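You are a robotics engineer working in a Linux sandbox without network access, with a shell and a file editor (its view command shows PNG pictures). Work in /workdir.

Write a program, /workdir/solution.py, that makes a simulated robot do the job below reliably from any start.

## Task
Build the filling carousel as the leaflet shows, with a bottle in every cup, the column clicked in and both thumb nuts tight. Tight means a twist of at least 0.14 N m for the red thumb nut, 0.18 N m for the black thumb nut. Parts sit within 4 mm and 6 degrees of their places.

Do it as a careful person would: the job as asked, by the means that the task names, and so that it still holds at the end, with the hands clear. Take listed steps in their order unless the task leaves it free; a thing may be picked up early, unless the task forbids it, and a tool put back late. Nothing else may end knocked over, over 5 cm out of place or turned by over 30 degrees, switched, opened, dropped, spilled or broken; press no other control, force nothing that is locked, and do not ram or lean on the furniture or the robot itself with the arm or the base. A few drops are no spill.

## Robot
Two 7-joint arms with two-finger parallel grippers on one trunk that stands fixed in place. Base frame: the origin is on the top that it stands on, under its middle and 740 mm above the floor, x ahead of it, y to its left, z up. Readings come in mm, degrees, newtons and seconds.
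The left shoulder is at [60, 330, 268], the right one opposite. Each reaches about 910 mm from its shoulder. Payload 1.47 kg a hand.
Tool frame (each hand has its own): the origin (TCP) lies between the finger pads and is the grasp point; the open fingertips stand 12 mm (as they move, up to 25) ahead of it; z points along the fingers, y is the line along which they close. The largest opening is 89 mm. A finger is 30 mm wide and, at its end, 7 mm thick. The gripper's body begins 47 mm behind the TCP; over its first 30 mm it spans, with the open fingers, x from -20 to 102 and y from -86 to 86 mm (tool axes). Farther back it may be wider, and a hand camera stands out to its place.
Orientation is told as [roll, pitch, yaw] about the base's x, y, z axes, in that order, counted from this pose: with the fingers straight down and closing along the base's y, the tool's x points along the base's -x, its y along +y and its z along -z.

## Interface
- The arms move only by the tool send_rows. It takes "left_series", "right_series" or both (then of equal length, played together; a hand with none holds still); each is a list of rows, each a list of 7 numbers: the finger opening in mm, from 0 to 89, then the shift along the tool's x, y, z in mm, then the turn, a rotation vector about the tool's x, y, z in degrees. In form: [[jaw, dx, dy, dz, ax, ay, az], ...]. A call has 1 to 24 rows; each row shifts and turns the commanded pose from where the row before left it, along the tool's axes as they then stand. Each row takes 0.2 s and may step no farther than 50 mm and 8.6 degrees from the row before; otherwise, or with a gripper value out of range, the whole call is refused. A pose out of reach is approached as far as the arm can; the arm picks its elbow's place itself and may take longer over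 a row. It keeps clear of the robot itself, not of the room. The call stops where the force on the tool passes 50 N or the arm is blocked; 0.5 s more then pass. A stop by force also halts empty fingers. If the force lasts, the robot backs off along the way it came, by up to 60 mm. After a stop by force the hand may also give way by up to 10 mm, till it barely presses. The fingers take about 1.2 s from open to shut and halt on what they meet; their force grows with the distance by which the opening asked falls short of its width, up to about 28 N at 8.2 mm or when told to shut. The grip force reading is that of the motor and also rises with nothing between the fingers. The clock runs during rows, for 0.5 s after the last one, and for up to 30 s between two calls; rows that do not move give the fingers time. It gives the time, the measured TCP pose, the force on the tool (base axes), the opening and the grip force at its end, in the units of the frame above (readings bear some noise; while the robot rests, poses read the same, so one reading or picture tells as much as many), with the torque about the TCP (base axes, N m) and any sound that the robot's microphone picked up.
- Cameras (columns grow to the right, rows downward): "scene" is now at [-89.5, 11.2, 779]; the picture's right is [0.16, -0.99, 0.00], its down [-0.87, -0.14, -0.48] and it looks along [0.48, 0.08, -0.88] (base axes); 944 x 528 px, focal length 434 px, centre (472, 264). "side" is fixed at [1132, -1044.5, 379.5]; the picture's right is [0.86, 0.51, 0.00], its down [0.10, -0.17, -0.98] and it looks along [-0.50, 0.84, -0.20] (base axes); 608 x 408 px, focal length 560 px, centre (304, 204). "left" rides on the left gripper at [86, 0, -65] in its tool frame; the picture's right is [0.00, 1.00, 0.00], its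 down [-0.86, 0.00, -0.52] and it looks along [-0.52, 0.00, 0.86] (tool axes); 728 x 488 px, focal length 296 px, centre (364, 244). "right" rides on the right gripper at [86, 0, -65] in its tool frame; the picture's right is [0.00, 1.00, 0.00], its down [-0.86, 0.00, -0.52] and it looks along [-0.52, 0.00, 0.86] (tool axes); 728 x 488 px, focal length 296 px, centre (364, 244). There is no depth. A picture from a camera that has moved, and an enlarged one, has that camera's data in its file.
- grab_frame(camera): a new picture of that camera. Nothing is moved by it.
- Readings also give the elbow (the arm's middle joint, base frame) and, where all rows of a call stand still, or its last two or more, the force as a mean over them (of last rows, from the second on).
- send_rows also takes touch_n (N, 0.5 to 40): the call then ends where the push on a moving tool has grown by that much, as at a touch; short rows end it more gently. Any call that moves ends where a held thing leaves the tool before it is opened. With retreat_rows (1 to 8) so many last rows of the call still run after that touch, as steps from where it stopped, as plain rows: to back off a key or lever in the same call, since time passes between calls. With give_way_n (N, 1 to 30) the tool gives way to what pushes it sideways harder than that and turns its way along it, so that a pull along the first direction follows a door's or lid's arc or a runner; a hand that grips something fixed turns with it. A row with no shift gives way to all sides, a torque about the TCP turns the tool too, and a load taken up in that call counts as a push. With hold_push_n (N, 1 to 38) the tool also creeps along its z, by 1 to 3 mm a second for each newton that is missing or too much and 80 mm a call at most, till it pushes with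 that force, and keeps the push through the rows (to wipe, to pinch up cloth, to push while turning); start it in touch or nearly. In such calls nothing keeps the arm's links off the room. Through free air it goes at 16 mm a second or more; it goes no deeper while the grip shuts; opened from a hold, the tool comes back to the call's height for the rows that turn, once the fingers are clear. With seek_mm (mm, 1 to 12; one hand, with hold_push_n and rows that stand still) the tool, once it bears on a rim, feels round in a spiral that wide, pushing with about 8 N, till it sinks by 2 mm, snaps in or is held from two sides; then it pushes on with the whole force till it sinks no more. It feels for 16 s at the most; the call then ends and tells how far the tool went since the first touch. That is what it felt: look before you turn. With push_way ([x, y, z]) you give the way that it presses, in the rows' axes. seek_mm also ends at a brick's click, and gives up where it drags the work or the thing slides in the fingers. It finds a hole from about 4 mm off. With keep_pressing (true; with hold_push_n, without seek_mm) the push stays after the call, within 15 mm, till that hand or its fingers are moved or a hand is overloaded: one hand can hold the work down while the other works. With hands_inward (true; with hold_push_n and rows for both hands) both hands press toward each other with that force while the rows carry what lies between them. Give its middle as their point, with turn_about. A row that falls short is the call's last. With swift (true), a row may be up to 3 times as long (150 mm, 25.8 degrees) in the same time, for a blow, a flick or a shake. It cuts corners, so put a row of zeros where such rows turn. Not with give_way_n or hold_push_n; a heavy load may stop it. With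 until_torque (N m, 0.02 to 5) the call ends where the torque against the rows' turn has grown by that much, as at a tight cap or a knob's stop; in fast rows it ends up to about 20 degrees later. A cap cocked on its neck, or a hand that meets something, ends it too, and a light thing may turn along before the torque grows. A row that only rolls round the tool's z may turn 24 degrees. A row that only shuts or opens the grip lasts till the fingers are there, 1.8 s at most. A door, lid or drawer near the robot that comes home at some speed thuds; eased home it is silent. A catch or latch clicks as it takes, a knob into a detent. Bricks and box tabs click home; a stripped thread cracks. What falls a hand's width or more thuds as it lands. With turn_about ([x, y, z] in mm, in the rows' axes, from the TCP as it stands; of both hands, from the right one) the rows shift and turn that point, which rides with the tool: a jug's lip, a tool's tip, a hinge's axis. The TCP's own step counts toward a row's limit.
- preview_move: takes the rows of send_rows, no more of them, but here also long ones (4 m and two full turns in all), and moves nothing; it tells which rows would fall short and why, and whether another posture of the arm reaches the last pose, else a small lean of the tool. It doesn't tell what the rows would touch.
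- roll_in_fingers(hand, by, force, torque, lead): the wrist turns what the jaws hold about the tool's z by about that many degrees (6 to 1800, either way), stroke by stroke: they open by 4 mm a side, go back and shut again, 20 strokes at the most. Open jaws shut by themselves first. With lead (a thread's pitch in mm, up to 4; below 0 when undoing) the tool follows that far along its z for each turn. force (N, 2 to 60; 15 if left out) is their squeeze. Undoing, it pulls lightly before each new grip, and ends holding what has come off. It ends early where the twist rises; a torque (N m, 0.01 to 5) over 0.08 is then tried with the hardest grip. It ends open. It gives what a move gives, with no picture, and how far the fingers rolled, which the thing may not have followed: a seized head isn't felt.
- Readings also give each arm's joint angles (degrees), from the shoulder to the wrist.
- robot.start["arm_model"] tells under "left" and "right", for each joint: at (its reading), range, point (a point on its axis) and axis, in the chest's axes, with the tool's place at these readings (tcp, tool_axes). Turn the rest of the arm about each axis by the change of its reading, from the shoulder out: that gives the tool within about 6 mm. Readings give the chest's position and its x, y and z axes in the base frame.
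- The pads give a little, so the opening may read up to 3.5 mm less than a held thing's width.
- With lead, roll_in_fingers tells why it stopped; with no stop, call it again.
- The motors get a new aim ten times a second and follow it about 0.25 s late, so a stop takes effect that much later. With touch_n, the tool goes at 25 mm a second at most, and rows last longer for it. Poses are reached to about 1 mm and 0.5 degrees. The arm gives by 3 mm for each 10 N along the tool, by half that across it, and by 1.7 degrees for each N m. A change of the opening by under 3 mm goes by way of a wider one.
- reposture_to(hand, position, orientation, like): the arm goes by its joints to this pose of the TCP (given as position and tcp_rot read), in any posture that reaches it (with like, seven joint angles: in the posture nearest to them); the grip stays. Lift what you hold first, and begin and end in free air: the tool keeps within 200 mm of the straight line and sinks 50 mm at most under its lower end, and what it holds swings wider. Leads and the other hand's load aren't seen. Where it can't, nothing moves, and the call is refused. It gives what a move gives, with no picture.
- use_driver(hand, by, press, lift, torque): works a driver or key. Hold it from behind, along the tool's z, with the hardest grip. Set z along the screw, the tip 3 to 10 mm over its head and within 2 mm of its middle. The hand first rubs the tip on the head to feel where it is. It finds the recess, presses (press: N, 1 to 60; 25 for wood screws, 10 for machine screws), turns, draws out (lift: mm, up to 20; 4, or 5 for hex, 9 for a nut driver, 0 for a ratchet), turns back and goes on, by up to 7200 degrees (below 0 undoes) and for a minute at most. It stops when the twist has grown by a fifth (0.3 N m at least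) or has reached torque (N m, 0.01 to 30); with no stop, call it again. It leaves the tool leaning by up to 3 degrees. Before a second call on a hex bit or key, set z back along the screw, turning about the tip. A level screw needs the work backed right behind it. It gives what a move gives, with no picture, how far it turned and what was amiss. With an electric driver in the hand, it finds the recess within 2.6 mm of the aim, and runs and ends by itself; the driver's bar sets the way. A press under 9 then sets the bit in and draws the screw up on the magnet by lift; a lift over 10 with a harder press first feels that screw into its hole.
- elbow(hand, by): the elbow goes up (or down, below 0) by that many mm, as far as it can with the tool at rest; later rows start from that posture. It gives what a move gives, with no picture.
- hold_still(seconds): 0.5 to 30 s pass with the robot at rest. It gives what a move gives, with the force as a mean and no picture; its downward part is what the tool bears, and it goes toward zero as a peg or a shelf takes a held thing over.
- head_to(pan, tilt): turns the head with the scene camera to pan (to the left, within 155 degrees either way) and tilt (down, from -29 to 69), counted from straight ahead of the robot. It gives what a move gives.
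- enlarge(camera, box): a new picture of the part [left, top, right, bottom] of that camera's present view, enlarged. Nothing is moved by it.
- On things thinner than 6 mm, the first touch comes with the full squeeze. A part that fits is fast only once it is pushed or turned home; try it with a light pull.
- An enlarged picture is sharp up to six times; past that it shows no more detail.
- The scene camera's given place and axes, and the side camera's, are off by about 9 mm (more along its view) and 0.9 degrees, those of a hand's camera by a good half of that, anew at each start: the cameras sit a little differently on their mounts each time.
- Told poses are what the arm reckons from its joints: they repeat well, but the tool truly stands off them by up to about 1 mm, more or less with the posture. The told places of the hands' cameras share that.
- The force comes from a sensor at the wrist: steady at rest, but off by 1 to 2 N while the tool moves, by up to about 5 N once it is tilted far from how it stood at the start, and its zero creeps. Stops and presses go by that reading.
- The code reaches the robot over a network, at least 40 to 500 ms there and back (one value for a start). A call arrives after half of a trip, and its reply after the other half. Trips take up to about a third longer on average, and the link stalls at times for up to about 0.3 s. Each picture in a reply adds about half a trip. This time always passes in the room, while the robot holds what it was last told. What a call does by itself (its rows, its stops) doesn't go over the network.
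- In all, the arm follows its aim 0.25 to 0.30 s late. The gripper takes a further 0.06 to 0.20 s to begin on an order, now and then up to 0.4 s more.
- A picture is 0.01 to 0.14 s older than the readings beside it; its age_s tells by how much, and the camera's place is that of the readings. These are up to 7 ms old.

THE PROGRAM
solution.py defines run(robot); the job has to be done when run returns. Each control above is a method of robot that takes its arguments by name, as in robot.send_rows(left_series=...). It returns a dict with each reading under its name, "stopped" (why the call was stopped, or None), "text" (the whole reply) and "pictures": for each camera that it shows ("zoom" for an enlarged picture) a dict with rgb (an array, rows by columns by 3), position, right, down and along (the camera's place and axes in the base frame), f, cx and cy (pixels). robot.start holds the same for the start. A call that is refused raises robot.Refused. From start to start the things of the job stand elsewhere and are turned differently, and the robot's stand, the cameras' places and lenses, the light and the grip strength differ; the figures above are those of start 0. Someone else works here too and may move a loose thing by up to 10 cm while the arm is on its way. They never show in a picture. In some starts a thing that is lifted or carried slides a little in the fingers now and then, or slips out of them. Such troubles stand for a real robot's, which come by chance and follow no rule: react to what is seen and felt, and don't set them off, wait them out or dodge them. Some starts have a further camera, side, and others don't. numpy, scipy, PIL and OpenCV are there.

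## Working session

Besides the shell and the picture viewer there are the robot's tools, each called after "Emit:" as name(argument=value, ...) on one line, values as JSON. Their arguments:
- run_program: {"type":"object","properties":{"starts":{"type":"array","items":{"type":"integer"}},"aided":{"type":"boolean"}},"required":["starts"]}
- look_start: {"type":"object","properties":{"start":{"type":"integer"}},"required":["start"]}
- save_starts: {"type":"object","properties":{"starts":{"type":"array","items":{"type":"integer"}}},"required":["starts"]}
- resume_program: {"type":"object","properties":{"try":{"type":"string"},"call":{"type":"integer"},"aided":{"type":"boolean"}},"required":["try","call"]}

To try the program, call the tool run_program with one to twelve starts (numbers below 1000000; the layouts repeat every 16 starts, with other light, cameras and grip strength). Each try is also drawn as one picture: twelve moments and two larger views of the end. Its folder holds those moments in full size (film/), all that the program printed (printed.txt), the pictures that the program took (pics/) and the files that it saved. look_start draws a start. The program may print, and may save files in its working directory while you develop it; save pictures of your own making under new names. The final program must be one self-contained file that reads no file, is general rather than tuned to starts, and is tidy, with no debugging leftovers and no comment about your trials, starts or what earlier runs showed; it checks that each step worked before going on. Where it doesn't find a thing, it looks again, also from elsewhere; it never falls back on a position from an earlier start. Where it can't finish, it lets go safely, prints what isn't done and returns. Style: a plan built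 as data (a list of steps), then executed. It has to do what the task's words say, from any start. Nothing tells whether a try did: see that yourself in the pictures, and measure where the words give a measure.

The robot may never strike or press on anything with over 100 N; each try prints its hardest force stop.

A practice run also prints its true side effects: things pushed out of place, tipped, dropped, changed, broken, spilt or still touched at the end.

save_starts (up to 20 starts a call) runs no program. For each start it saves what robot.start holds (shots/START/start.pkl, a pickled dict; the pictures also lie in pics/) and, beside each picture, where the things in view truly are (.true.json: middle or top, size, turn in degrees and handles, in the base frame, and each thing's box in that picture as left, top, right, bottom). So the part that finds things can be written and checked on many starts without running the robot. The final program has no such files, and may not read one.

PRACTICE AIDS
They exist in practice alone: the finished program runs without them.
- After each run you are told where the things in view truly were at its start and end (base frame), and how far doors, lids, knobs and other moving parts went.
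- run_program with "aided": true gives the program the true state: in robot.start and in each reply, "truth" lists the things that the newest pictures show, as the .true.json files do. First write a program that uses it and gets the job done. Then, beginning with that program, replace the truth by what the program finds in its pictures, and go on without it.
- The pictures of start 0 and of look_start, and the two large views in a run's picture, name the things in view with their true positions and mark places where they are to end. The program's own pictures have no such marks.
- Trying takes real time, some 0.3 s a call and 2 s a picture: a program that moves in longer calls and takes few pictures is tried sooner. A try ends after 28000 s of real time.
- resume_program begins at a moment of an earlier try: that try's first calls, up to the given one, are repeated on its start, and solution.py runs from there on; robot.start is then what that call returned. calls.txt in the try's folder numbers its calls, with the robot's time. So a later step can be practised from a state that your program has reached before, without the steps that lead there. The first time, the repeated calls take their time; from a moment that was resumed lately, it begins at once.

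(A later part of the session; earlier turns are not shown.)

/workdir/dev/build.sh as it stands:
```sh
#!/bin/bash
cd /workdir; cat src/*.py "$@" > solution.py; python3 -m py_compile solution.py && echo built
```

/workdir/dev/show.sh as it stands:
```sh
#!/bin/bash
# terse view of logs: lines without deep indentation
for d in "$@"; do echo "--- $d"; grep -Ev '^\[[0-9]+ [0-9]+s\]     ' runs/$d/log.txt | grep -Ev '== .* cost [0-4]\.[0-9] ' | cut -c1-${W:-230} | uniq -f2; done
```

```bash
cd /workdir && dev/build.sh dev/t_log.py && cp -r src /tmp/src_030; du -sh runs; df -h /workdir | tail -1
```

```text
built
2.6G	runs
/dev/vda        252G  4.6G   77G   6% /
```

Emit:
run_program(starts=[18,21,23,25])

```text
start 18: the program ran to its end; ended at 1054 s after 508 calls; force stops 0; side effects: none; picture: runs/030_start18/film.png
truly, at the start (base frame, mm): carousel base middle [416.0, 29.0, 30.0], turned 97.0 degrees; thrust ring middle [376.0, -328.0, 16.0], turned 90.0 degrees; turntable middle [552.0, -321.0, 27.0], turned -81.0 degrees; index pin middle [594.0, -101.0, 22.0], turned -169.0 degrees; ruled bottle middle [362.0, 223.0, 44.0], turned -11.0 degrees; ruled bottle middle [602.0, 171.0, 40.0], turned 119.0 degrees; ruled bottle middle [339.0, 379.0, 44.0], turned 154.0 degrees; ruled bottle middle [393.0, 462.0, 40.0], turned -136.0 degrees; ruled bottle middle [203.0, 481.0, 40.0], turned -172.0 degrees; ruled bottle middle [218.0, 304.0, 40.0], turned -95.0 degrees; spacer tube middle [587.0, -45.0, 35.0], turned -169.0 degrees; funnel arm middle [556.0, 79.0, 15.0], turned -92.0 degrees; collar funnel middle [440.0, 188.0, 21.0], turned 144.0 degrees; strainer middle [557.0, 380.0, 14.0], turned -11.0 degrees; dust lid middle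 [482.0, 404.0, 17.0], turned 30.0 degrees; square column middle [307.0, -248.0, 22.0], turned 118.0 degrees
truly, at the end (base frame, mm): carousel base middle [416.0, 29.0, 30.0], turned 97.0 degrees; thrust ring middle [420.0, -3.0, 17.0], turned 90.0 degrees; turntable middle [420.0, -3.0, 34.0], turned -83.0 degrees; index pin middle [493.0, 5.0, 26.0], turned 84.0 degrees; ruled bottle middle [378.0, -35.0, 63.0], turned -16.0 degrees; ruled bottle middle [413.0, 48.0, 63.0], turned 127.0 degrees; ruled bottle middle [426.0, -54.0, 63.0], turned 172.0 degrees; ruled bottle middle [373.0, 17.0, 63.0], turned -127.0 degrees; ruled bottle middle [462.0, 27.0, 63.0], turned -159.0 degrees; ruled bottle middle [468.0, -24.0, 63.0], turned -84.0 degrees; spacer tube middle [407.0, 111.0, 85.0], turned -174.0 degrees; funnel arm middle [410.0, 80.0, 135.0], turned 96.0 degrees; collar funnel middle [414.0, 49.0, 135.0], turned -91.0 degrees; strainer middle [413.0, 48.0, 167.0], turned -8.0 degrees; dust lid middle [413.0, 49.0, 183.0], turned 37.0 degrees; square column middle [407.0, 111.0, 87.0], turned 7.0 degrees
calls 508 sim 1054 cpu 154 real 1305 MB 709

start 21: the program ran to its end; ended at 1390 s after 558 calls; force stops 0; side effects: none; picture: runs/030_start21/film.png
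truly, at the start (base frame, mm): carousel base middle [377.0, 51.0, 30.0], turned 86.0 degrees; thrust ring middle [382.0, -348.0, 16.0], turned 91.0 degrees; turntable middle [511.0, -295.0, 27.0], turned 91.0 degrees; index pin middle [445.0, -176.0, 26.0], turned -81.0 degrees; ruled bottle middle [472.0, 307.0, 44.0], turned -176.0 degrees; ruled bottle middle [185.0, 449.0, 40.0], turned 5.0 degrees; ruled bottle middle [327.0, 402.0, 44.0], turned -11.0 degrees; ruled bottle middle [565.0, 45.0, 40.0], turned 29.0 degrees; ruled bottle middle [402.0, 365.0, 44.0], turned 1.0 degrees; ruled bottle middle [463.0, 385.0, 44.0], turned -40.0 degrees; spacer tube middle [541.0, -13.0, 35.0], turned 46.0 degrees; funnel arm middle [567.0, 346.0, 27.0], turned -70.0 degrees; collar funnel middle [280.0, 329.0, 33.0], turned -80.0 degrees; strainer middle [473.0, 522.0, 9.0], turned -34.0 degrees; dust lid middle [341.0, 499.0, 13.0], turned 29.0 degrees; square column middle [311.0, -269.0, 22.0], turned -60.0 degrees
truly, at the end (base frame, mm): carousel base middle [377.0, 51.0, 30.0], turned 86.0 degrees; thrust ring middle [374.0, 19.0, 17.0], turned 85.0 degrees; turntable middle [374.0, 19.0, 34.0], turned 147.0 degrees; index pin middle [447.0, 14.0, 26.0], turned -17.0 degrees; ruled bottle middle [331.0, 48.0, 63.0], turned 166.0 degrees; ruled bottle middle [421.0, 43.0, 63.0], turned 27.0 degrees; ruled bottle middle [418.0, -10.0, 63.0], turned -26.0 degrees; ruled bottle middle [377.0, 71.0, 63.0], turned 31.0 degrees; ruled bottle middle [371.0, -33.0, 63.0], turned 0.0 degrees; ruled bottle middle [328.0, -3.0, 63.0], turned -23.0 degrees; spacer tube middle [383.0, 134.0, 85.0], turned 86.0 degrees; funnel arm middle [381.0, 103.0, 135.0], turned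 86.0 degrees; collar funnel middle [280.0, 329.0, 33.0], turned -80.0 degrees; strainer middle [473.0, 522.0, 9.0], turned -34.0 degrees; dust lid middle [341.0, 499.0, 13.0], turned 29.0 degrees; square column middle [382.0, 134.0, 87.0], turned -4.0 degrees
calls 558 sim 1251 cpu 1062 real 2351 MB 672

start 23: the program ran to its end; ended at 1282 s after 534 calls; force stops 0; side effects: none; picture: runs/030_start23/film.png
truly, at the start (base frame, mm): carousel base middle [392.0, 52.0, 30.0], turned 90.0 degrees; thrust ring middle [370.0, -327.0, 16.0], turned 90.0 degrees; turntable middle [524.0, -286.0, 27.0], turned -18.0 degrees; index pin middle [369.0, -104.0, 22.0], turned -58.0 degrees; ruled bottle middle [188.0, 402.0, 40.0], turned 154.0 degrees; ruled bottle middle [537.0, 402.0, 44.0], turned -69.0 degrees; ruled bottle middle [436.0, 306.0, 44.0], turned -158.0 degrees; ruled bottle middle [490.0, 485.0, 40.0], turned -22.0 degrees; ruled bottle middle [613.0, 352.0, 40.0], turned 83.0 degrees; ruled bottle middle [406.0, 243.0, 44.0], turned 17.0 degrees; spacer tube middle [339.0, -255.0, 39.0], turned -94.0 degrees; funnel arm middle [574.0, 5.0, 15.0], turned 84.0 degrees; collar funnel middle [336.0, 523.0, 29.0], turned -99.0 degrees; strainer middle [235.0, 314.0, 9.0], turned 148.0 degrees; dust lid middle [554.0, 239.0, 17.0], turned 167.0 degrees; square column middle [300.0, -247.0, 22.0], turned -48.0 degrees
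truly, at the end (base frame, mm): carousel base middle [392.0, 53.0, 30.0], turned 90.0 degrees; thrust ring middle [392.0, 21.0, 17.0], turned 86.0 degrees; turntable middle [392.0, 21.0, 34.0], turned -29.0 degrees; index pin middle [465.0, 21.0, 26.0], turned -78.0 degrees; ruled bottle middle [437.0, 47.0, 63.0], turned -169.0 degrees; ruled bottle middle [347.0, 46.0, 63.0], turned -95.0 degrees; ruled bottle middle [393.0, -32.0, 63.0], turned -157.0 degrees; ruled bottle middle [348.0, -6.0, 63.0], turned -14.0 degrees; ruled bottle middle [391.0, 72.0, 63.0], turned 73.0 degrees; ruled bottle middle [437.0, -5.0, 63.0], turned -8.0 degrees; spacer tube middle [392.0, 136.0, 85.0], turned -89.0 degrees; funnel arm middle [391.0, 105.0, 135.0], turned 90.0 degrees; collar funnel middle [392.0, 73.0, 135.0], turned -111.0 degrees; strainer middle [392.0, 74.0, 167.0], turned 145.0 degrees; dust lid middle [391.0, 73.0, 183.0], turned 165.0 degrees; square column middle [392.0, 136.0, 87.0], turned 90.0 degrees
calls 534 sim 1282 cpu 92 real 1439 MB 675

start 25: the program ran to its end; ended at 1637 s after 537 calls; force stops 0; side effects: none; picture: runs/030_start25/film.png
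truly, at the start (base frame, mm): carousel base middle [412.0, -13.0, 30.0], turned 179.0 degrees; thrust ring middle [370.0, -327.0, 16.0], turned 90.0 degrees; turntable middle [491.0, -356.0, 27.0], turned 173.0 degrees; index pin middle [590.0, -226.0, 22.0], turned -160.0 degrees; ruled bottle middle [468.0, 369.0, 44.0], turned 123.0 degrees; ruled bottle middle [395.0, 267.0, 44.0], turned 133.0 degrees; ruled bottle middle [450.0, 137.0, 40.0], turned 180.0 degrees; ruled bottle middle [581.0, 79.0, 40.0], turned 165.0 degrees; ruled bottle middle [548.0, 393.0, 44.0], turned -21.0 degrees; ruled bottle middle [483.0, 283.0, 44.0], turned 115.0 degrees; spacer tube middle [519.0, 161.0, 35.0], turned -112.0 degrees; funnel arm middle [376.0, 411.0, 24.0], turned 123.0 degrees; collar funnel middle [271.0, 523.0, 29.0], turned 134.0 degrees; strainer middle [611.0, 282.0, 9.0], turned -153.0 degrees; dust lid middle [491.0, 505.0, 13.0], turned -135.0 degrees; square column middle [300.0, -247.0, 22.0], turned 62.0 degrees
truly, at the end (base frame, mm): carousel base middle [412.0, -13.0, 30.0], turned 179.0 degrees; thrust ring middle [445.0, -13.0, 17.0], turned 87.0 degrees; turntable middle [445.0, -13.0, 34.0], turned 179.0 degrees; index pin middle [590.0, -226.0, 22.0], turned -160.0 degrees; ruled bottle middle [468.0, 369.0, 44.0], turned 123.0 degrees; ruled bottle middle [395.0, 267.0, 44.0], turned 133.0 degrees; ruled bottle middle [450.0, 137.0, 40.0], turned 180.0 degrees; ruled bottle middle [581.0, 79.0, 40.0], turned 165.0 degrees; ruled bottle middle [548.0, 393.0, 44.0], turned -21.0 degrees; ruled bottle middle [483.0, 283.0, 44.0], turned 115.0 degrees; spacer tube middle [519.0, 161.0, 35.0], turned -112.0 degrees; funnel arm middle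 [376.0, 411.0, 24.0], turned 123.0 degrees; collar funnel middle [271.0, 523.0, 29.0], turned 134.0 degrees; strainer middle [611.0, 282.0, 9.0], turned -153.0 degrees; dust lid middle [491.0, 505.0, 13.0], turned -135.0 degrees; square column middle [300.0, -246.0, 22.0], turned -62.0 degrees
calls 537 sim 1470 cpu 1255 real 2438 MB 672
```

```bash
cd /workdir; for r in 030_start18 030_start23; do W=170 dev/show.sh $r | grep -v SHORT | head -40; done; for r in 030_start21 030_start25; do W=170 dev/show.sh $r | grep -v SHORT | grep -v ' None ' | head -36; done
```

```text
--- 030_start18
[56 84s] survey 58cpu [] [array([ 1.5,  0.1, -4.8, -0.5,  0.4,  0.2]), array([-0.5, -4.5, -4.2, -0.6,  0. , -0.1])]
[129 350s]    roll r torqu=0.17 | fingers rolled: 388.0 / strokes: 5 / stopped: the twist at the wrist rose to the torque asked for | F [-0.1  0.5  0. ] w 41.5 at [420.1 
[134 355s]    tighten True [0.19, 0.23, 0.01]
[276 522s] == bottle [203. 478.  40.] t0 left cost 6.0 w19.2 slant 30 tip [-4.  -0.4 70. ] 36cpu
[290 570s]  SLID bottle [ 0.7 -1.3  2.1  0.8  0.8 -0.3] w 19.2  g [ 0.5 -0.   0.9] 0.62 0.82
[301 583s] == column [ 308. -247.   22.] t90 right cost 9.6 w16 slant 45 tip [ 4.  -0.  62.5] 1cpu
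[324 619s]    send r hold_=10 | the right: [-0.5, -0.5, -1.0] / heard: snap / row 6 (right hand): it sank and bears again, or is held from two sides | F [-1.5  0.1 -0.6] 
[403 870s]    roll r torqu=0.22 | fingers rolled: 491.0 / strokes: 5 / stopped: the twist at the wrist rose to the torque asked for | F [-0.3  0.5  0. ] w 42.0 at [407.8 
[407 875s]    tighten True [0.36, 0.24]
[413 884s] == funnel [442. 187.  21.] t78 left None 1cpu
[413 884s] == funnel [442. 187.  21.] t78 right None 1cpu
[413 884s] == funnel [442. 187.  21.] t78 left cost 15.1 w51.3 slant 18 tip [ 0.   0.  41.5] 3cpu
[424 903s] funnel: the left hand has no free way
[435 932s]    send l hold_=10 | the left: [-0.5, 0.6, 0.0] / row 6 (left hand): it sank and bears again, or is held from two sides | F [ 1.1  0.6 -1.5] w 50.9 at [401.4  
[496 1022s]  DOUBT turntable [-2.6  0.4  0.   0.   0.2 -0.4] 0.58 2.39 
[506 1042s]  DOUBT turntable [-2.5  1.  -0.3  0.4  0.8 -0.5] 0.60 2.29 
[508 1054s] The carousel is built.
[508 1054s] END [508, 1053.8]
--- 030_start23
[58 112s] survey 27cpu [] [array([ 0.5,  1.7, -5.9, -0.3,  0. ,  0. ]), array([-1. , -3.4, -4.1, -0. ,  0.2,  0.1])]
[105 212s] == red thumb nut [ 157. -264.    8.] t0 right None 0cpu
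[107 220s] == red thumb nut [ 157. -264.    8.] t0 left None 0cpu
[110 227s] == red thumb nut [ 157. -264.    8.] t0 right cost 7.7 w27.3 slant 22 tip [-11.4  -3.7   8.5] 9cpu
[129 262s] put down [ 411. -287.   12.] 0
[151 453s]    roll r torqu=0.17 | fingers rolled: 437.0 / strokes: 5 / stopped: the twist at the wrist rose to the torque asked for | F [ 0.2 -0.3 -0.5] w 41.5 at [392.8 
[155 459s]    tighten True [0.29, 0.04]
[197 529s]  SLID bottle [-0.3 -1.1 -0.1  0.6 -0.3 -0. ] w 19.0  g [ 0. -0.  1.] 0.71 0.81
[296 683s] == bottle [188. 402.  40.] t0 left cost 6.5 w19.2 slant 30 tip [-2.8  2.8 70. ] 5cpu
[321 729s] == column [ 300. -245.   22.] t90 right cost 10.2 w16 slant 30 tip [  4.   -0.  117.5] 2cpu
[340 763s]    send r touch=6 | heard: snap / row 1 (right hand): TOUCH | F [-0.1 -0.3 -0.4] w 16.0 at [392.  118.7 147.5]
[393 854s] == black thumb nut [ 219. -230.    8.] t0 right None 0cpu
[417 1055s]    roll l torqu=0.22 | fingers rolled: 417.0 / strokes: 5 / stopped: the twist at the wrist rose to the torque asked for | F [-0.5  0.1 -0.3] w 41.5 at [391.6
[421 1061s]    tighten True [0.29, 0.0]
[436 1089s]    send l  | heard: thud / row 21 (left hand): the held thing left the tool | F [-1.   0.2 -0.5] w 0.0 at [392.   79.3 257.3]
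[436 1089s] funnel: the funnel slipped out of the fingers
[451 1114s] stock 1cpu gone [] new [('funnel', [375.0, 214.0, 33.0], 0)] missing []
[478 1176s] == strainer [233. 315.   9.] t0 left cost 5.1 w52 slant 15 tip [ 0.  -0.   8.5] 4cpu
[534 1282s] The carousel is built.
[534 1282s] END [534, 1281.5]
--- 030_start21
[55 86s] survey 29cpu [] [array([ 2.5, -6.7,  5.3, -0. , -0.1, -0.1]), array([-2.3,  0.3, -5.8, -0.1,  0.1,  0.1])]
[97 175s]  SLID turntable [-0.3  0.6  6.2  0.1  0.1 -2.6] w 29.7  g [0. 0. 1.] 0.78 0.77
[97 175s] turntable: the turntable has slid in the fingers
[131 382s]    roll r torqu=0.17 | fingers rolled: 490.0 / strokes: 5 / stopped: the twist at the wrist rose to the torque asked for | F [0.1 0.2 0. ] w 42.0 at [374.6  20
[142 395s]    tighten True [0.15, 0.14, 0.07, 0.06, 0.09, 0.12, 0.16, 0.22, 0.07]
[282 582s] == bottle [184. 448.  40.] t0 left cost 6.6 w19.2 slant 30 tip [-3.8  1.4 70. ] 6cpu
[309 627s] == column [ 310. -269.   22.] t90 right cost 9.8 w16 slant 45 tip [ 4.  -0.  62.5] 1cpu
[331 664s]    send r touch=6 | heard: snap / row 1 (right hand): TOUCH | F [1.  1.1 0. ] w 16.1 at [368.9 135.   94.5]
[377 742s]  SLID funnel arm [-0.8  0.2  2.6 -0.1  0.5 -0.3] w 25.9  g [-0. -0.  1.] 0.73 0.80
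[394 766s] == black thumb nut [ 149. -229.    8.] t0 right cost 9.1 w27.3 slant 30 tip [-7.5  2.8 10. ] 8cpu
[401 778s] black thumb nut: the black thumb nut is not where it was
[422 807s] stock 1cpu gone [] new [('black thumb nut', [71.0, -223.0, 8.0], 0)] missing []
[424 813s] black thumb nut: neither hand can take the black thumb nut
[441 865s] stock 0cpu gone [] new [('black thumb nut', [71.0, -224.0, 8.0], 0)] missing []
[462 882s] black thumb nut: neither hand can take the black thumb nut
[480 1056s] stock 0cpu gone [] new [('black thumb nut', [71.0, -224.0, 8.0], 0)] missing []
[482 1062s] black thumb nut: neither hand can take the black thumb nut
[499 1114s] stock 0cpu gone [] new [('black thumb nut', [71.0, -224.0, 8.0], 0)] missing []
[501 1120s] black thumb nut: neither hand can take the black thumb nut
[518 1172s] stock 0cpu gone [] new [('black thumb nut', [70.0, -224.0, 8.0], 0)] missing []
[520 1178s] black thumb nut: neither hand can take the black thumb nut
[537 1230s] stock 0cpu gone [] new [('black thumb nut', [70.0, -223.0, 8.0], 0)] missing []
[558 1251s] black thumb nut: neither hand can take the black thumb nut
[558 1251s] Giving up: the black thumb nut could not be built in
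[558 1251s] Not done: black thumb nut, funnel, strainer, lid
[558 1251s] END [558, 1250.8]
--- 030_start25
[56 86s] survey 27cpu [] [array([ 1. , -1.5, -8.6, -0.2, -0.4, -0.3]), array([  3.7,  -3.4, -16.1,  -0.3,   0.1,   0.1])]
[97 170s]  SLID turntable [ 0.   0.6  2.8 -0.  -0.2 -1. ] w 29.5  g [-0. -0.  1.] 0.82 0.78
[107 185s] == red thumb nut [ 187. -228.    8.] t0 right cost 7.3 w27.3 slant 22 tip [-10.9   5.1   8.5] 10cpu
[116 205s] red thumb nut: the red thumb nut is not where it was
[139 235s] stock 1cpu gone [] new [('red thumb nut', [89.0, -208.0, 8.0], 0)] missing []
[203 266s] red thumb nut: neither hand can take the red thumb nut
[220 459s] stock 1cpu gone [] new [('red thumb nut', [89.0, -209.0, 8.0], 0)] missing []
[283 478s] red thumb nut: neither hand can take the red thumb nut
[300 701s] stock 1cpu gone [] new [('red thumb nut', [90.0, -209.0, 8.0], 0)] missing []
[327 719s] red thumb nut: neither hand can take the red thumb nut
[344 918s] stock 1cpu gone [] new [('red thumb nut', [89.0, -209.0, 8.0], 0)] missing []
[407 936s] red thumb nut: neither hand can take the red thumb nut
[424 1176s] stock 1cpu gone [] new [('red thumb nut', [89.0, -208.0, 8.0], 0)] missing []
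[493 1195s] red thumb nut: neither hand can take the red thumb nut
[510 1452s] stock 1cpu gone [] new [('red thumb nut', [89.0, -209.0, 8.0], 0)] missing []
[537 1470s] red thumb nut: neither hand can take the red thumb nut
[537 1470s] Giving up: the red thumb nut could not be built in
[537 1470s] Not done: red thumb nut, index pin, bottle, bottle, bottle, bottle, bottle, bottle, column, spacer tube, funnel arm, black thumb nut, funnel, strainer, lid
[537 1470s] END [537, 1470.0]
```

```bash
cd /workdir; ls; wc -l src/*.py; ls dev; ls tries 2>/dev/null | tail -20
```

```text
__pycache__
data
dev
pics
runs
shots
solution.py
src
start0
v
   278 src/a_geometry.py
   172 src/b_arm.py
   160 src/c_kit.py
   293 src/d_vision.py
    98 src/e_scene.py
   278 src/f_hand.py
   350 src/g_find.py
   221 src/h_grasp.py
   471 src/i_work.py
    39 src/j_plan.py
  2360 total
ba.py
build.sh
dbg1.py
dry.py
e1.py
e2.py
ed.py
g1.py
g2.py
g3.py
g4.py
g5.py
g6.py
k1.py
k2.py
lib.py
m1.py
m2.py
m3.py
m4.py
m5.py
meas.py
mini.py
mock.py
mont.py
show.sh
stub.py
t_drop.py
t_fine.py
t_log.py
t_null.py
t_prev.py
t_res.py
t_show.py
t_survey.py
t_x.py
topview.py
v1.py
v10.py
v11.py
v12.py
v2.py
v3.py
v4.py
v5.py
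v6.py
v7.py
v8.py
v9.py
```

```bash
cd /workdir; cat src/h_grasp.py
```

```text
# ---------------------------------------------------------------- choosing a grasp

PAD_HALF, PAD_LENGTH = 13.0, 32.0
STEEPEST = 68.0
PLAY = 3.5


@dataclass(eq=False)
class Family:
    """Tool poses in a part's frame that differ only by a shift, each with a cost for how poorly it holds."""
    grip: Grip
    tools: np.ndarray
    costs: np.ndarray


@dataclass(eq=False)
class Grasp:
    """tool: the tool's pose in the part's frame. posture: that in which the arm comes up to the part."""
    grip: Grip
    tool: np.ndarray
    cost: float
    posture: np.ndarray


@lru_cache(maxsize=None)
def family(kind, grip, azimuth, lean):
    """The ways to lay the pads on a grip from this direction without meeting the rest of the part."""
    length, tip = grip.high - grip.low, fingertip(grip.width)
    frame = shift(grip.x) @ turn(Z, azimuth)
    facing = turn(Y, lean) @ pose(axes=DOWN) @ shift(z=-tip)
    heights = np.arange(grip.low - 12.5, grip.high + 13, 1.5 if length < 30 else 5)
    tools = np.array([frame @ shift(x, 0, z) @ facing for x in np.arange(-20, 21, 4) for z in heights])
    backs = np.linalg.inv(tools)
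    line = placed_all(backs, np.c_[apply(frame, np.outer(np.linspace(grip.low, grip.high, 41), Z)), np.zeros(41)]).reshape(len(tools), 41, 4)
    held = (np.abs(line[..., 0]) < PAD_HALF) & (line[..., 2] < tip) & (line[..., 2] > tip - PAD_LENGTH)
    overlap, full = held.mean(1) * length, min(length, 22)
    centre = (line * held[..., None]).sum(1) / (held.sum(1)[:, None] + 1e-9)
    weight = np.linalg.norm(np.cross(backs[:, :3] @ np.r_[kind.shape.middle, 1] - centre[:, :3], backs[:, :3, 2]), axis=1)
    costs = (6 * np.maximum(1 - overlap / full, 0) + 0.1 * np.abs(centre[:, 0]) + 0.03 * weight + 0.03 * (tip - centre[:, 2])
             + 0.03 * np.abs(np.sin(np.radians(lean))) * np.linalg.norm(backs[:, :3] @ np.r_[kind.shape.middle, 1] - centre[:, :3], axis=1)
             + kind.rank(grip))
    keep = np.flatnonzero(overlap >= 0.45 * full)
    rows = placed_all(tools[keep], np.vstack([hand_balls(round(grip.width + 2 * k)) for k in (2, PLAY + 1)]))
    room = (kind.shape.distance(rows[:, :3]) - rows[:, 3]).reshape(len(keep), -1).min(1) if len(keep) else np.zeros(0)
    costs[keep] += 2 * np.maximum(1.5 - room, 0)
    keep = keep[room > 0.5]
    return Family(grip, tools[keep], costs[keep])


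def directions(kind, step):
    for grip in kind.grips:
        period = 360 / (kind.symmetry or 360)
        for azimuth in np.arange(0, period, 360 / (grip.sides or 24)):
            for lean in np.arange(-180, 180, step):
                yield grip, float(azimuth + grip.phase), float(lean)


def slant_cost(parts, tool):
    """For each pose of the part, a cost for how far from straight down the tool then points."""
    _, roll, down = -(parts @ tool)[:, 2, :3].T
    slant = np.degrees(np.arccos(np.clip(down, -1, 1)))
    return np.where((slant < STEEPEST) & (np.abs(roll) < 0.5), (slant / 20) ** 1.5 + 3 * np.abs(roll), np.inf)


def padded_hand(opening):
    """The hand with a margin round all but its fingers."""
    rows = hand_balls(round(opening))
    return rows + np.outer(rows[:, 3] > 8, (0, 0, 0, 3))


def crowding(scene, thing, parts, group):
    """For each pose of the part and each tool pose, a cost for how slanted the hand is and how little room it has."""
    slants = slant_cost(parts, group.tools[0])
    rows = np.vstack([padded_hand(group.grip.width)[::3], padded_hand(group.grip.width + 2 * PLAY)])
    costs = np.full((len(parts), len(group.tools)), np.inf)
    for k in np.flatnonzero(np.isfinite(slants)):
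        tools = parts[k] @ group.tools
        coarse = scene.room(placed_all(tools, BODY_BALLS), [thing]).reshape(len(tools), -1).min(1)
        some = np.flatnonzero(coarse > 3)
        if len(some):
            room = scene.room(placed_all(tools[some], rows), [thing]).reshape(len(some), -1).min(1)
            berth = post_room(tools[some], group.grip.width + 2 * PLAY)
            cost = slants[k] + 2.5 / np.maximum(room, 0.6) + 10 / coarse[some] + np.maximum(10 - berth, 0)
            costs[k, some] = np.where((room > 0.6) & (berth > -4), cost, np.inf)
    return costs


def stand_off(thing, T):
    """How far the tool has to go back from T for the fingertips to be well clear of the part."""
    return float(fingertip(20) - apply(inverse(T) @ thing.pose, thing.kind.shape.skin)[:, 2].min().clip(-20, 20) + 14)


def fetch_poses(thing, T):
    """From where the hand looks, from where it closes in, where it grips, and where it lifts the part to."""
    back = stand_off(thing, T)
    return [backed(T, back + 45), backed(T, back), T, backed(T, back + 45) if by_a_post(T) else raised(T, 40)]


def set_poses(T, rise):
    """From where the hand lowers the part, where it lets go, and where it backs off to."""
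    return [raised(T, rise + 25), T, backed(T, 60)]


def postures_for(hand, thing, grip, poses):
    """A few postures at the first of the poses from which the arm can go through the others."""
    tool = hand_balls(round(grip.width + 2 * PLAY))
    if hand.tool_room(chain(poses[0], poses[1:], 8, 8), tool, [thing]).min() > 0.5:
        yield from itertools.islice(hand.postures(poses[0], tool, poses[1:]), 3)


def fetch_posture(hand, thing, grip, T):
    """A posture that the arm can get into, and from which it can fetch the part at the tool pose T; or None."""
    opening = grip.width + 2 * PLAY
    for q in postures_for(hand, thing, grip, fetch_poses(thing, T)):
        if not hand.may_take(T, opening):
            break
        if hand.swing_way(q, hand_balls(round(opening))):
            return q
    return None


def can_set(hand, thing, grip, T, rise):
    return next(postures_for(hand, thing, grip, set_poses(T, rise)), None) is not None


def pose_costs(hand, thing, parts, group):
    """The crowding, and more where the hand has to turn far, has been before in this step, or has met something."""
    tools = parts @ group.tools[len(group.tools) // 2]

    def times(poses):
        return sum((np.einsum("nij,ij->n", tools[:, :3, :3], T[:3, :3]) > 2.8)
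                   & (np.linalg.norm(tools[:, :3, 3] - T[:3, 3], axis=1) < 60) for T in poses)

    costs = 0.3 * (1 - tools[:, :3, 0] @ hand.at[:3, 0]) + 2.5 * times(hand.tried)
    return crowding(hand.scene, thing, parts, group) + np.where(times(hand.barred) > 1, np.inf, costs)[:, None]


def choose_grasp(hand, thing, ends, rise, suits=lambda grip, tools: True, step=15.0):
    """The best grasp with which this hand can take the thing and lower it by rise into one of the ends, or None.

    suits tells of a grip and tool poses in the part's frame which of them will do. Ways of approach are tried step degrees apart.
    """
    kind, ends = thing.kind, np.reshape(ends, (-1, 4, 4))
    level = np.eye(4) if kind.symmetry else turn(Z, np.degrees(np.arctan2(thing.pose[2, 1], thing.pose[2, 0])))
    starts = np.array([thing.pose @ level @ T for T in kind.turns(step)])
    ranked = []
    for grip, azimuth, lean in directions(kind, step):
        tool = turn(Z, azimuth) @ turn(Y, lean) @ pose(axes=DOWN)
        least = slant_cost(starts, tool).min() + slant_cost(ends, tool).min(initial=np.inf) + kind.rank(grip)
        if np.isfinite(least) and suits(grip, tool):
            ranked.append((least, (grip, azimuth, lean)))
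    best = None
    for least, direction in sorted(ranked, key=lambda entry: entry[0]):
        if best and least + 3 >= best.cost:
            break
        group = family(kind, *direction)
        keep = np.broadcast_to(suits(group.grip, group.tools), group.costs.shape)
        if keep.any():
            best = best_of_family(hand, thing, Family(group.grip, group.tools[keep], group.costs[keep]), starts, ends, rise, best)
    return best


def best_of_family(hand, thing, group, starts, ends, rise, best):
    takes, leaves = pose_costs(hand, thing, starts, group), None
    posture = lru_cache(maxsize=None)(lambda i, k: fetch_posture(hand, thing, group.grip, starts[i] @ group.tools[k]))
    while True:
        total = group.costs + takes.min(0) + (0 if leaves is None else leaves.min(0))
        k = total.argmin()
        i = takes[:, k].argmin()
        if total[k] >= (best.cost if best else np.inf):
            return best
        if posture(i, k) is None:
            takes[i] = np.inf
        elif leaves is None:
            leaves = pose_costs(hand, thing, ends, group)
        elif can_set(hand, thing, group.grip, ends[leaves[:, k].argmin()] @ group.tools[k], rise):
            return Grasp(group.grip, inverse(thing.pose) @ starts[i] @ group.tools[k], total[k], posture(i, k))
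        else:
            leaves[leaves[:, k].argmin()] = np.inf


def jaw_azimuth(tool):
    """From which side of the part's axis a tool with this pose in the part's frame comes."""
    return float(np.degrees(np.arctan2(-tool[0, 1], tool[1, 1])))


def choose_end(hand, ends, rise):
    """The one of the ends into which the hand can best lower what it holds, or None."""
    ends, tool = np.reshape(ends, (-1, 4, 4)), inverse(hand.hold)
    if not hand.load.kind.symmetry:
        ends = ends @ turn(Z, -jaw_azimuth(tool))
    costs = pose_costs(hand, hand.load, ends, Family(hand.grip, tool[None], np.zeros(1)))[:, 0]
    for k in np.argsort(costs)[:np.isfinite(costs).sum()]:
        if can_set(hand, hand.load, hand.grip, ends[k] @ tool, rise):
            return ends[k]
    return None


def free_spots(hand, thing):
    """A few flat and open spots that are handy for this hand and near the thing."""
    scene, radius = hand.scene, thing.kind.shape.radius
    spots = scene.floor(grid((340, -480), (580, 480), 12))
    rings = [apply(turn(Z, a), reach * X) for a in range(0, 360, 30) for reach in (radius / 2, radius + 8)]
    flat = np.all([(np.abs(scene.floor(spots + ring)[:, 2] - spots[:, 2]) < 1) & (scene.point_room(spots + ring + 3 * Z, [thing]) > 2.5)
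                   for ring in rings], axis=0)
    room = np.min([scene.point_room(spots + ring + 45 * Z, [thing]) for ring in rings], axis=0)
    costs = 0.02 * np.linalg.norm(spots - thing.middle, axis=1) + 0.03 * np.linalg.norm(spots - (450, 230 * hand.sign, 0), axis=1) - room / 2
    costs[~flat | (spots[:, 2] > 5)] = np.inf
    for _ in range(2):
        if np.isfinite(costs.min()):
            best = spots[costs.argmin()]
            costs[np.linalg.norm(spots - best, axis=1) < 70] = np.inf
            yield best


def rest_ends(hand, thing, rest):
    """The poses in which a part can take this rest at a free spot."""
    spins = [T for T in thing.kind.turns()[::1 if thing.kind.symmetry else 12] if abs(rest[2, 2]) < 0.99 or T[0, 0] > 0.99]
    return [shift(*spot) @ turn(Z, yaw) @ rest @ spin for spot in free_spots(hand, thing) for yaw in range(0, 360, 30) for spin in spins]
```

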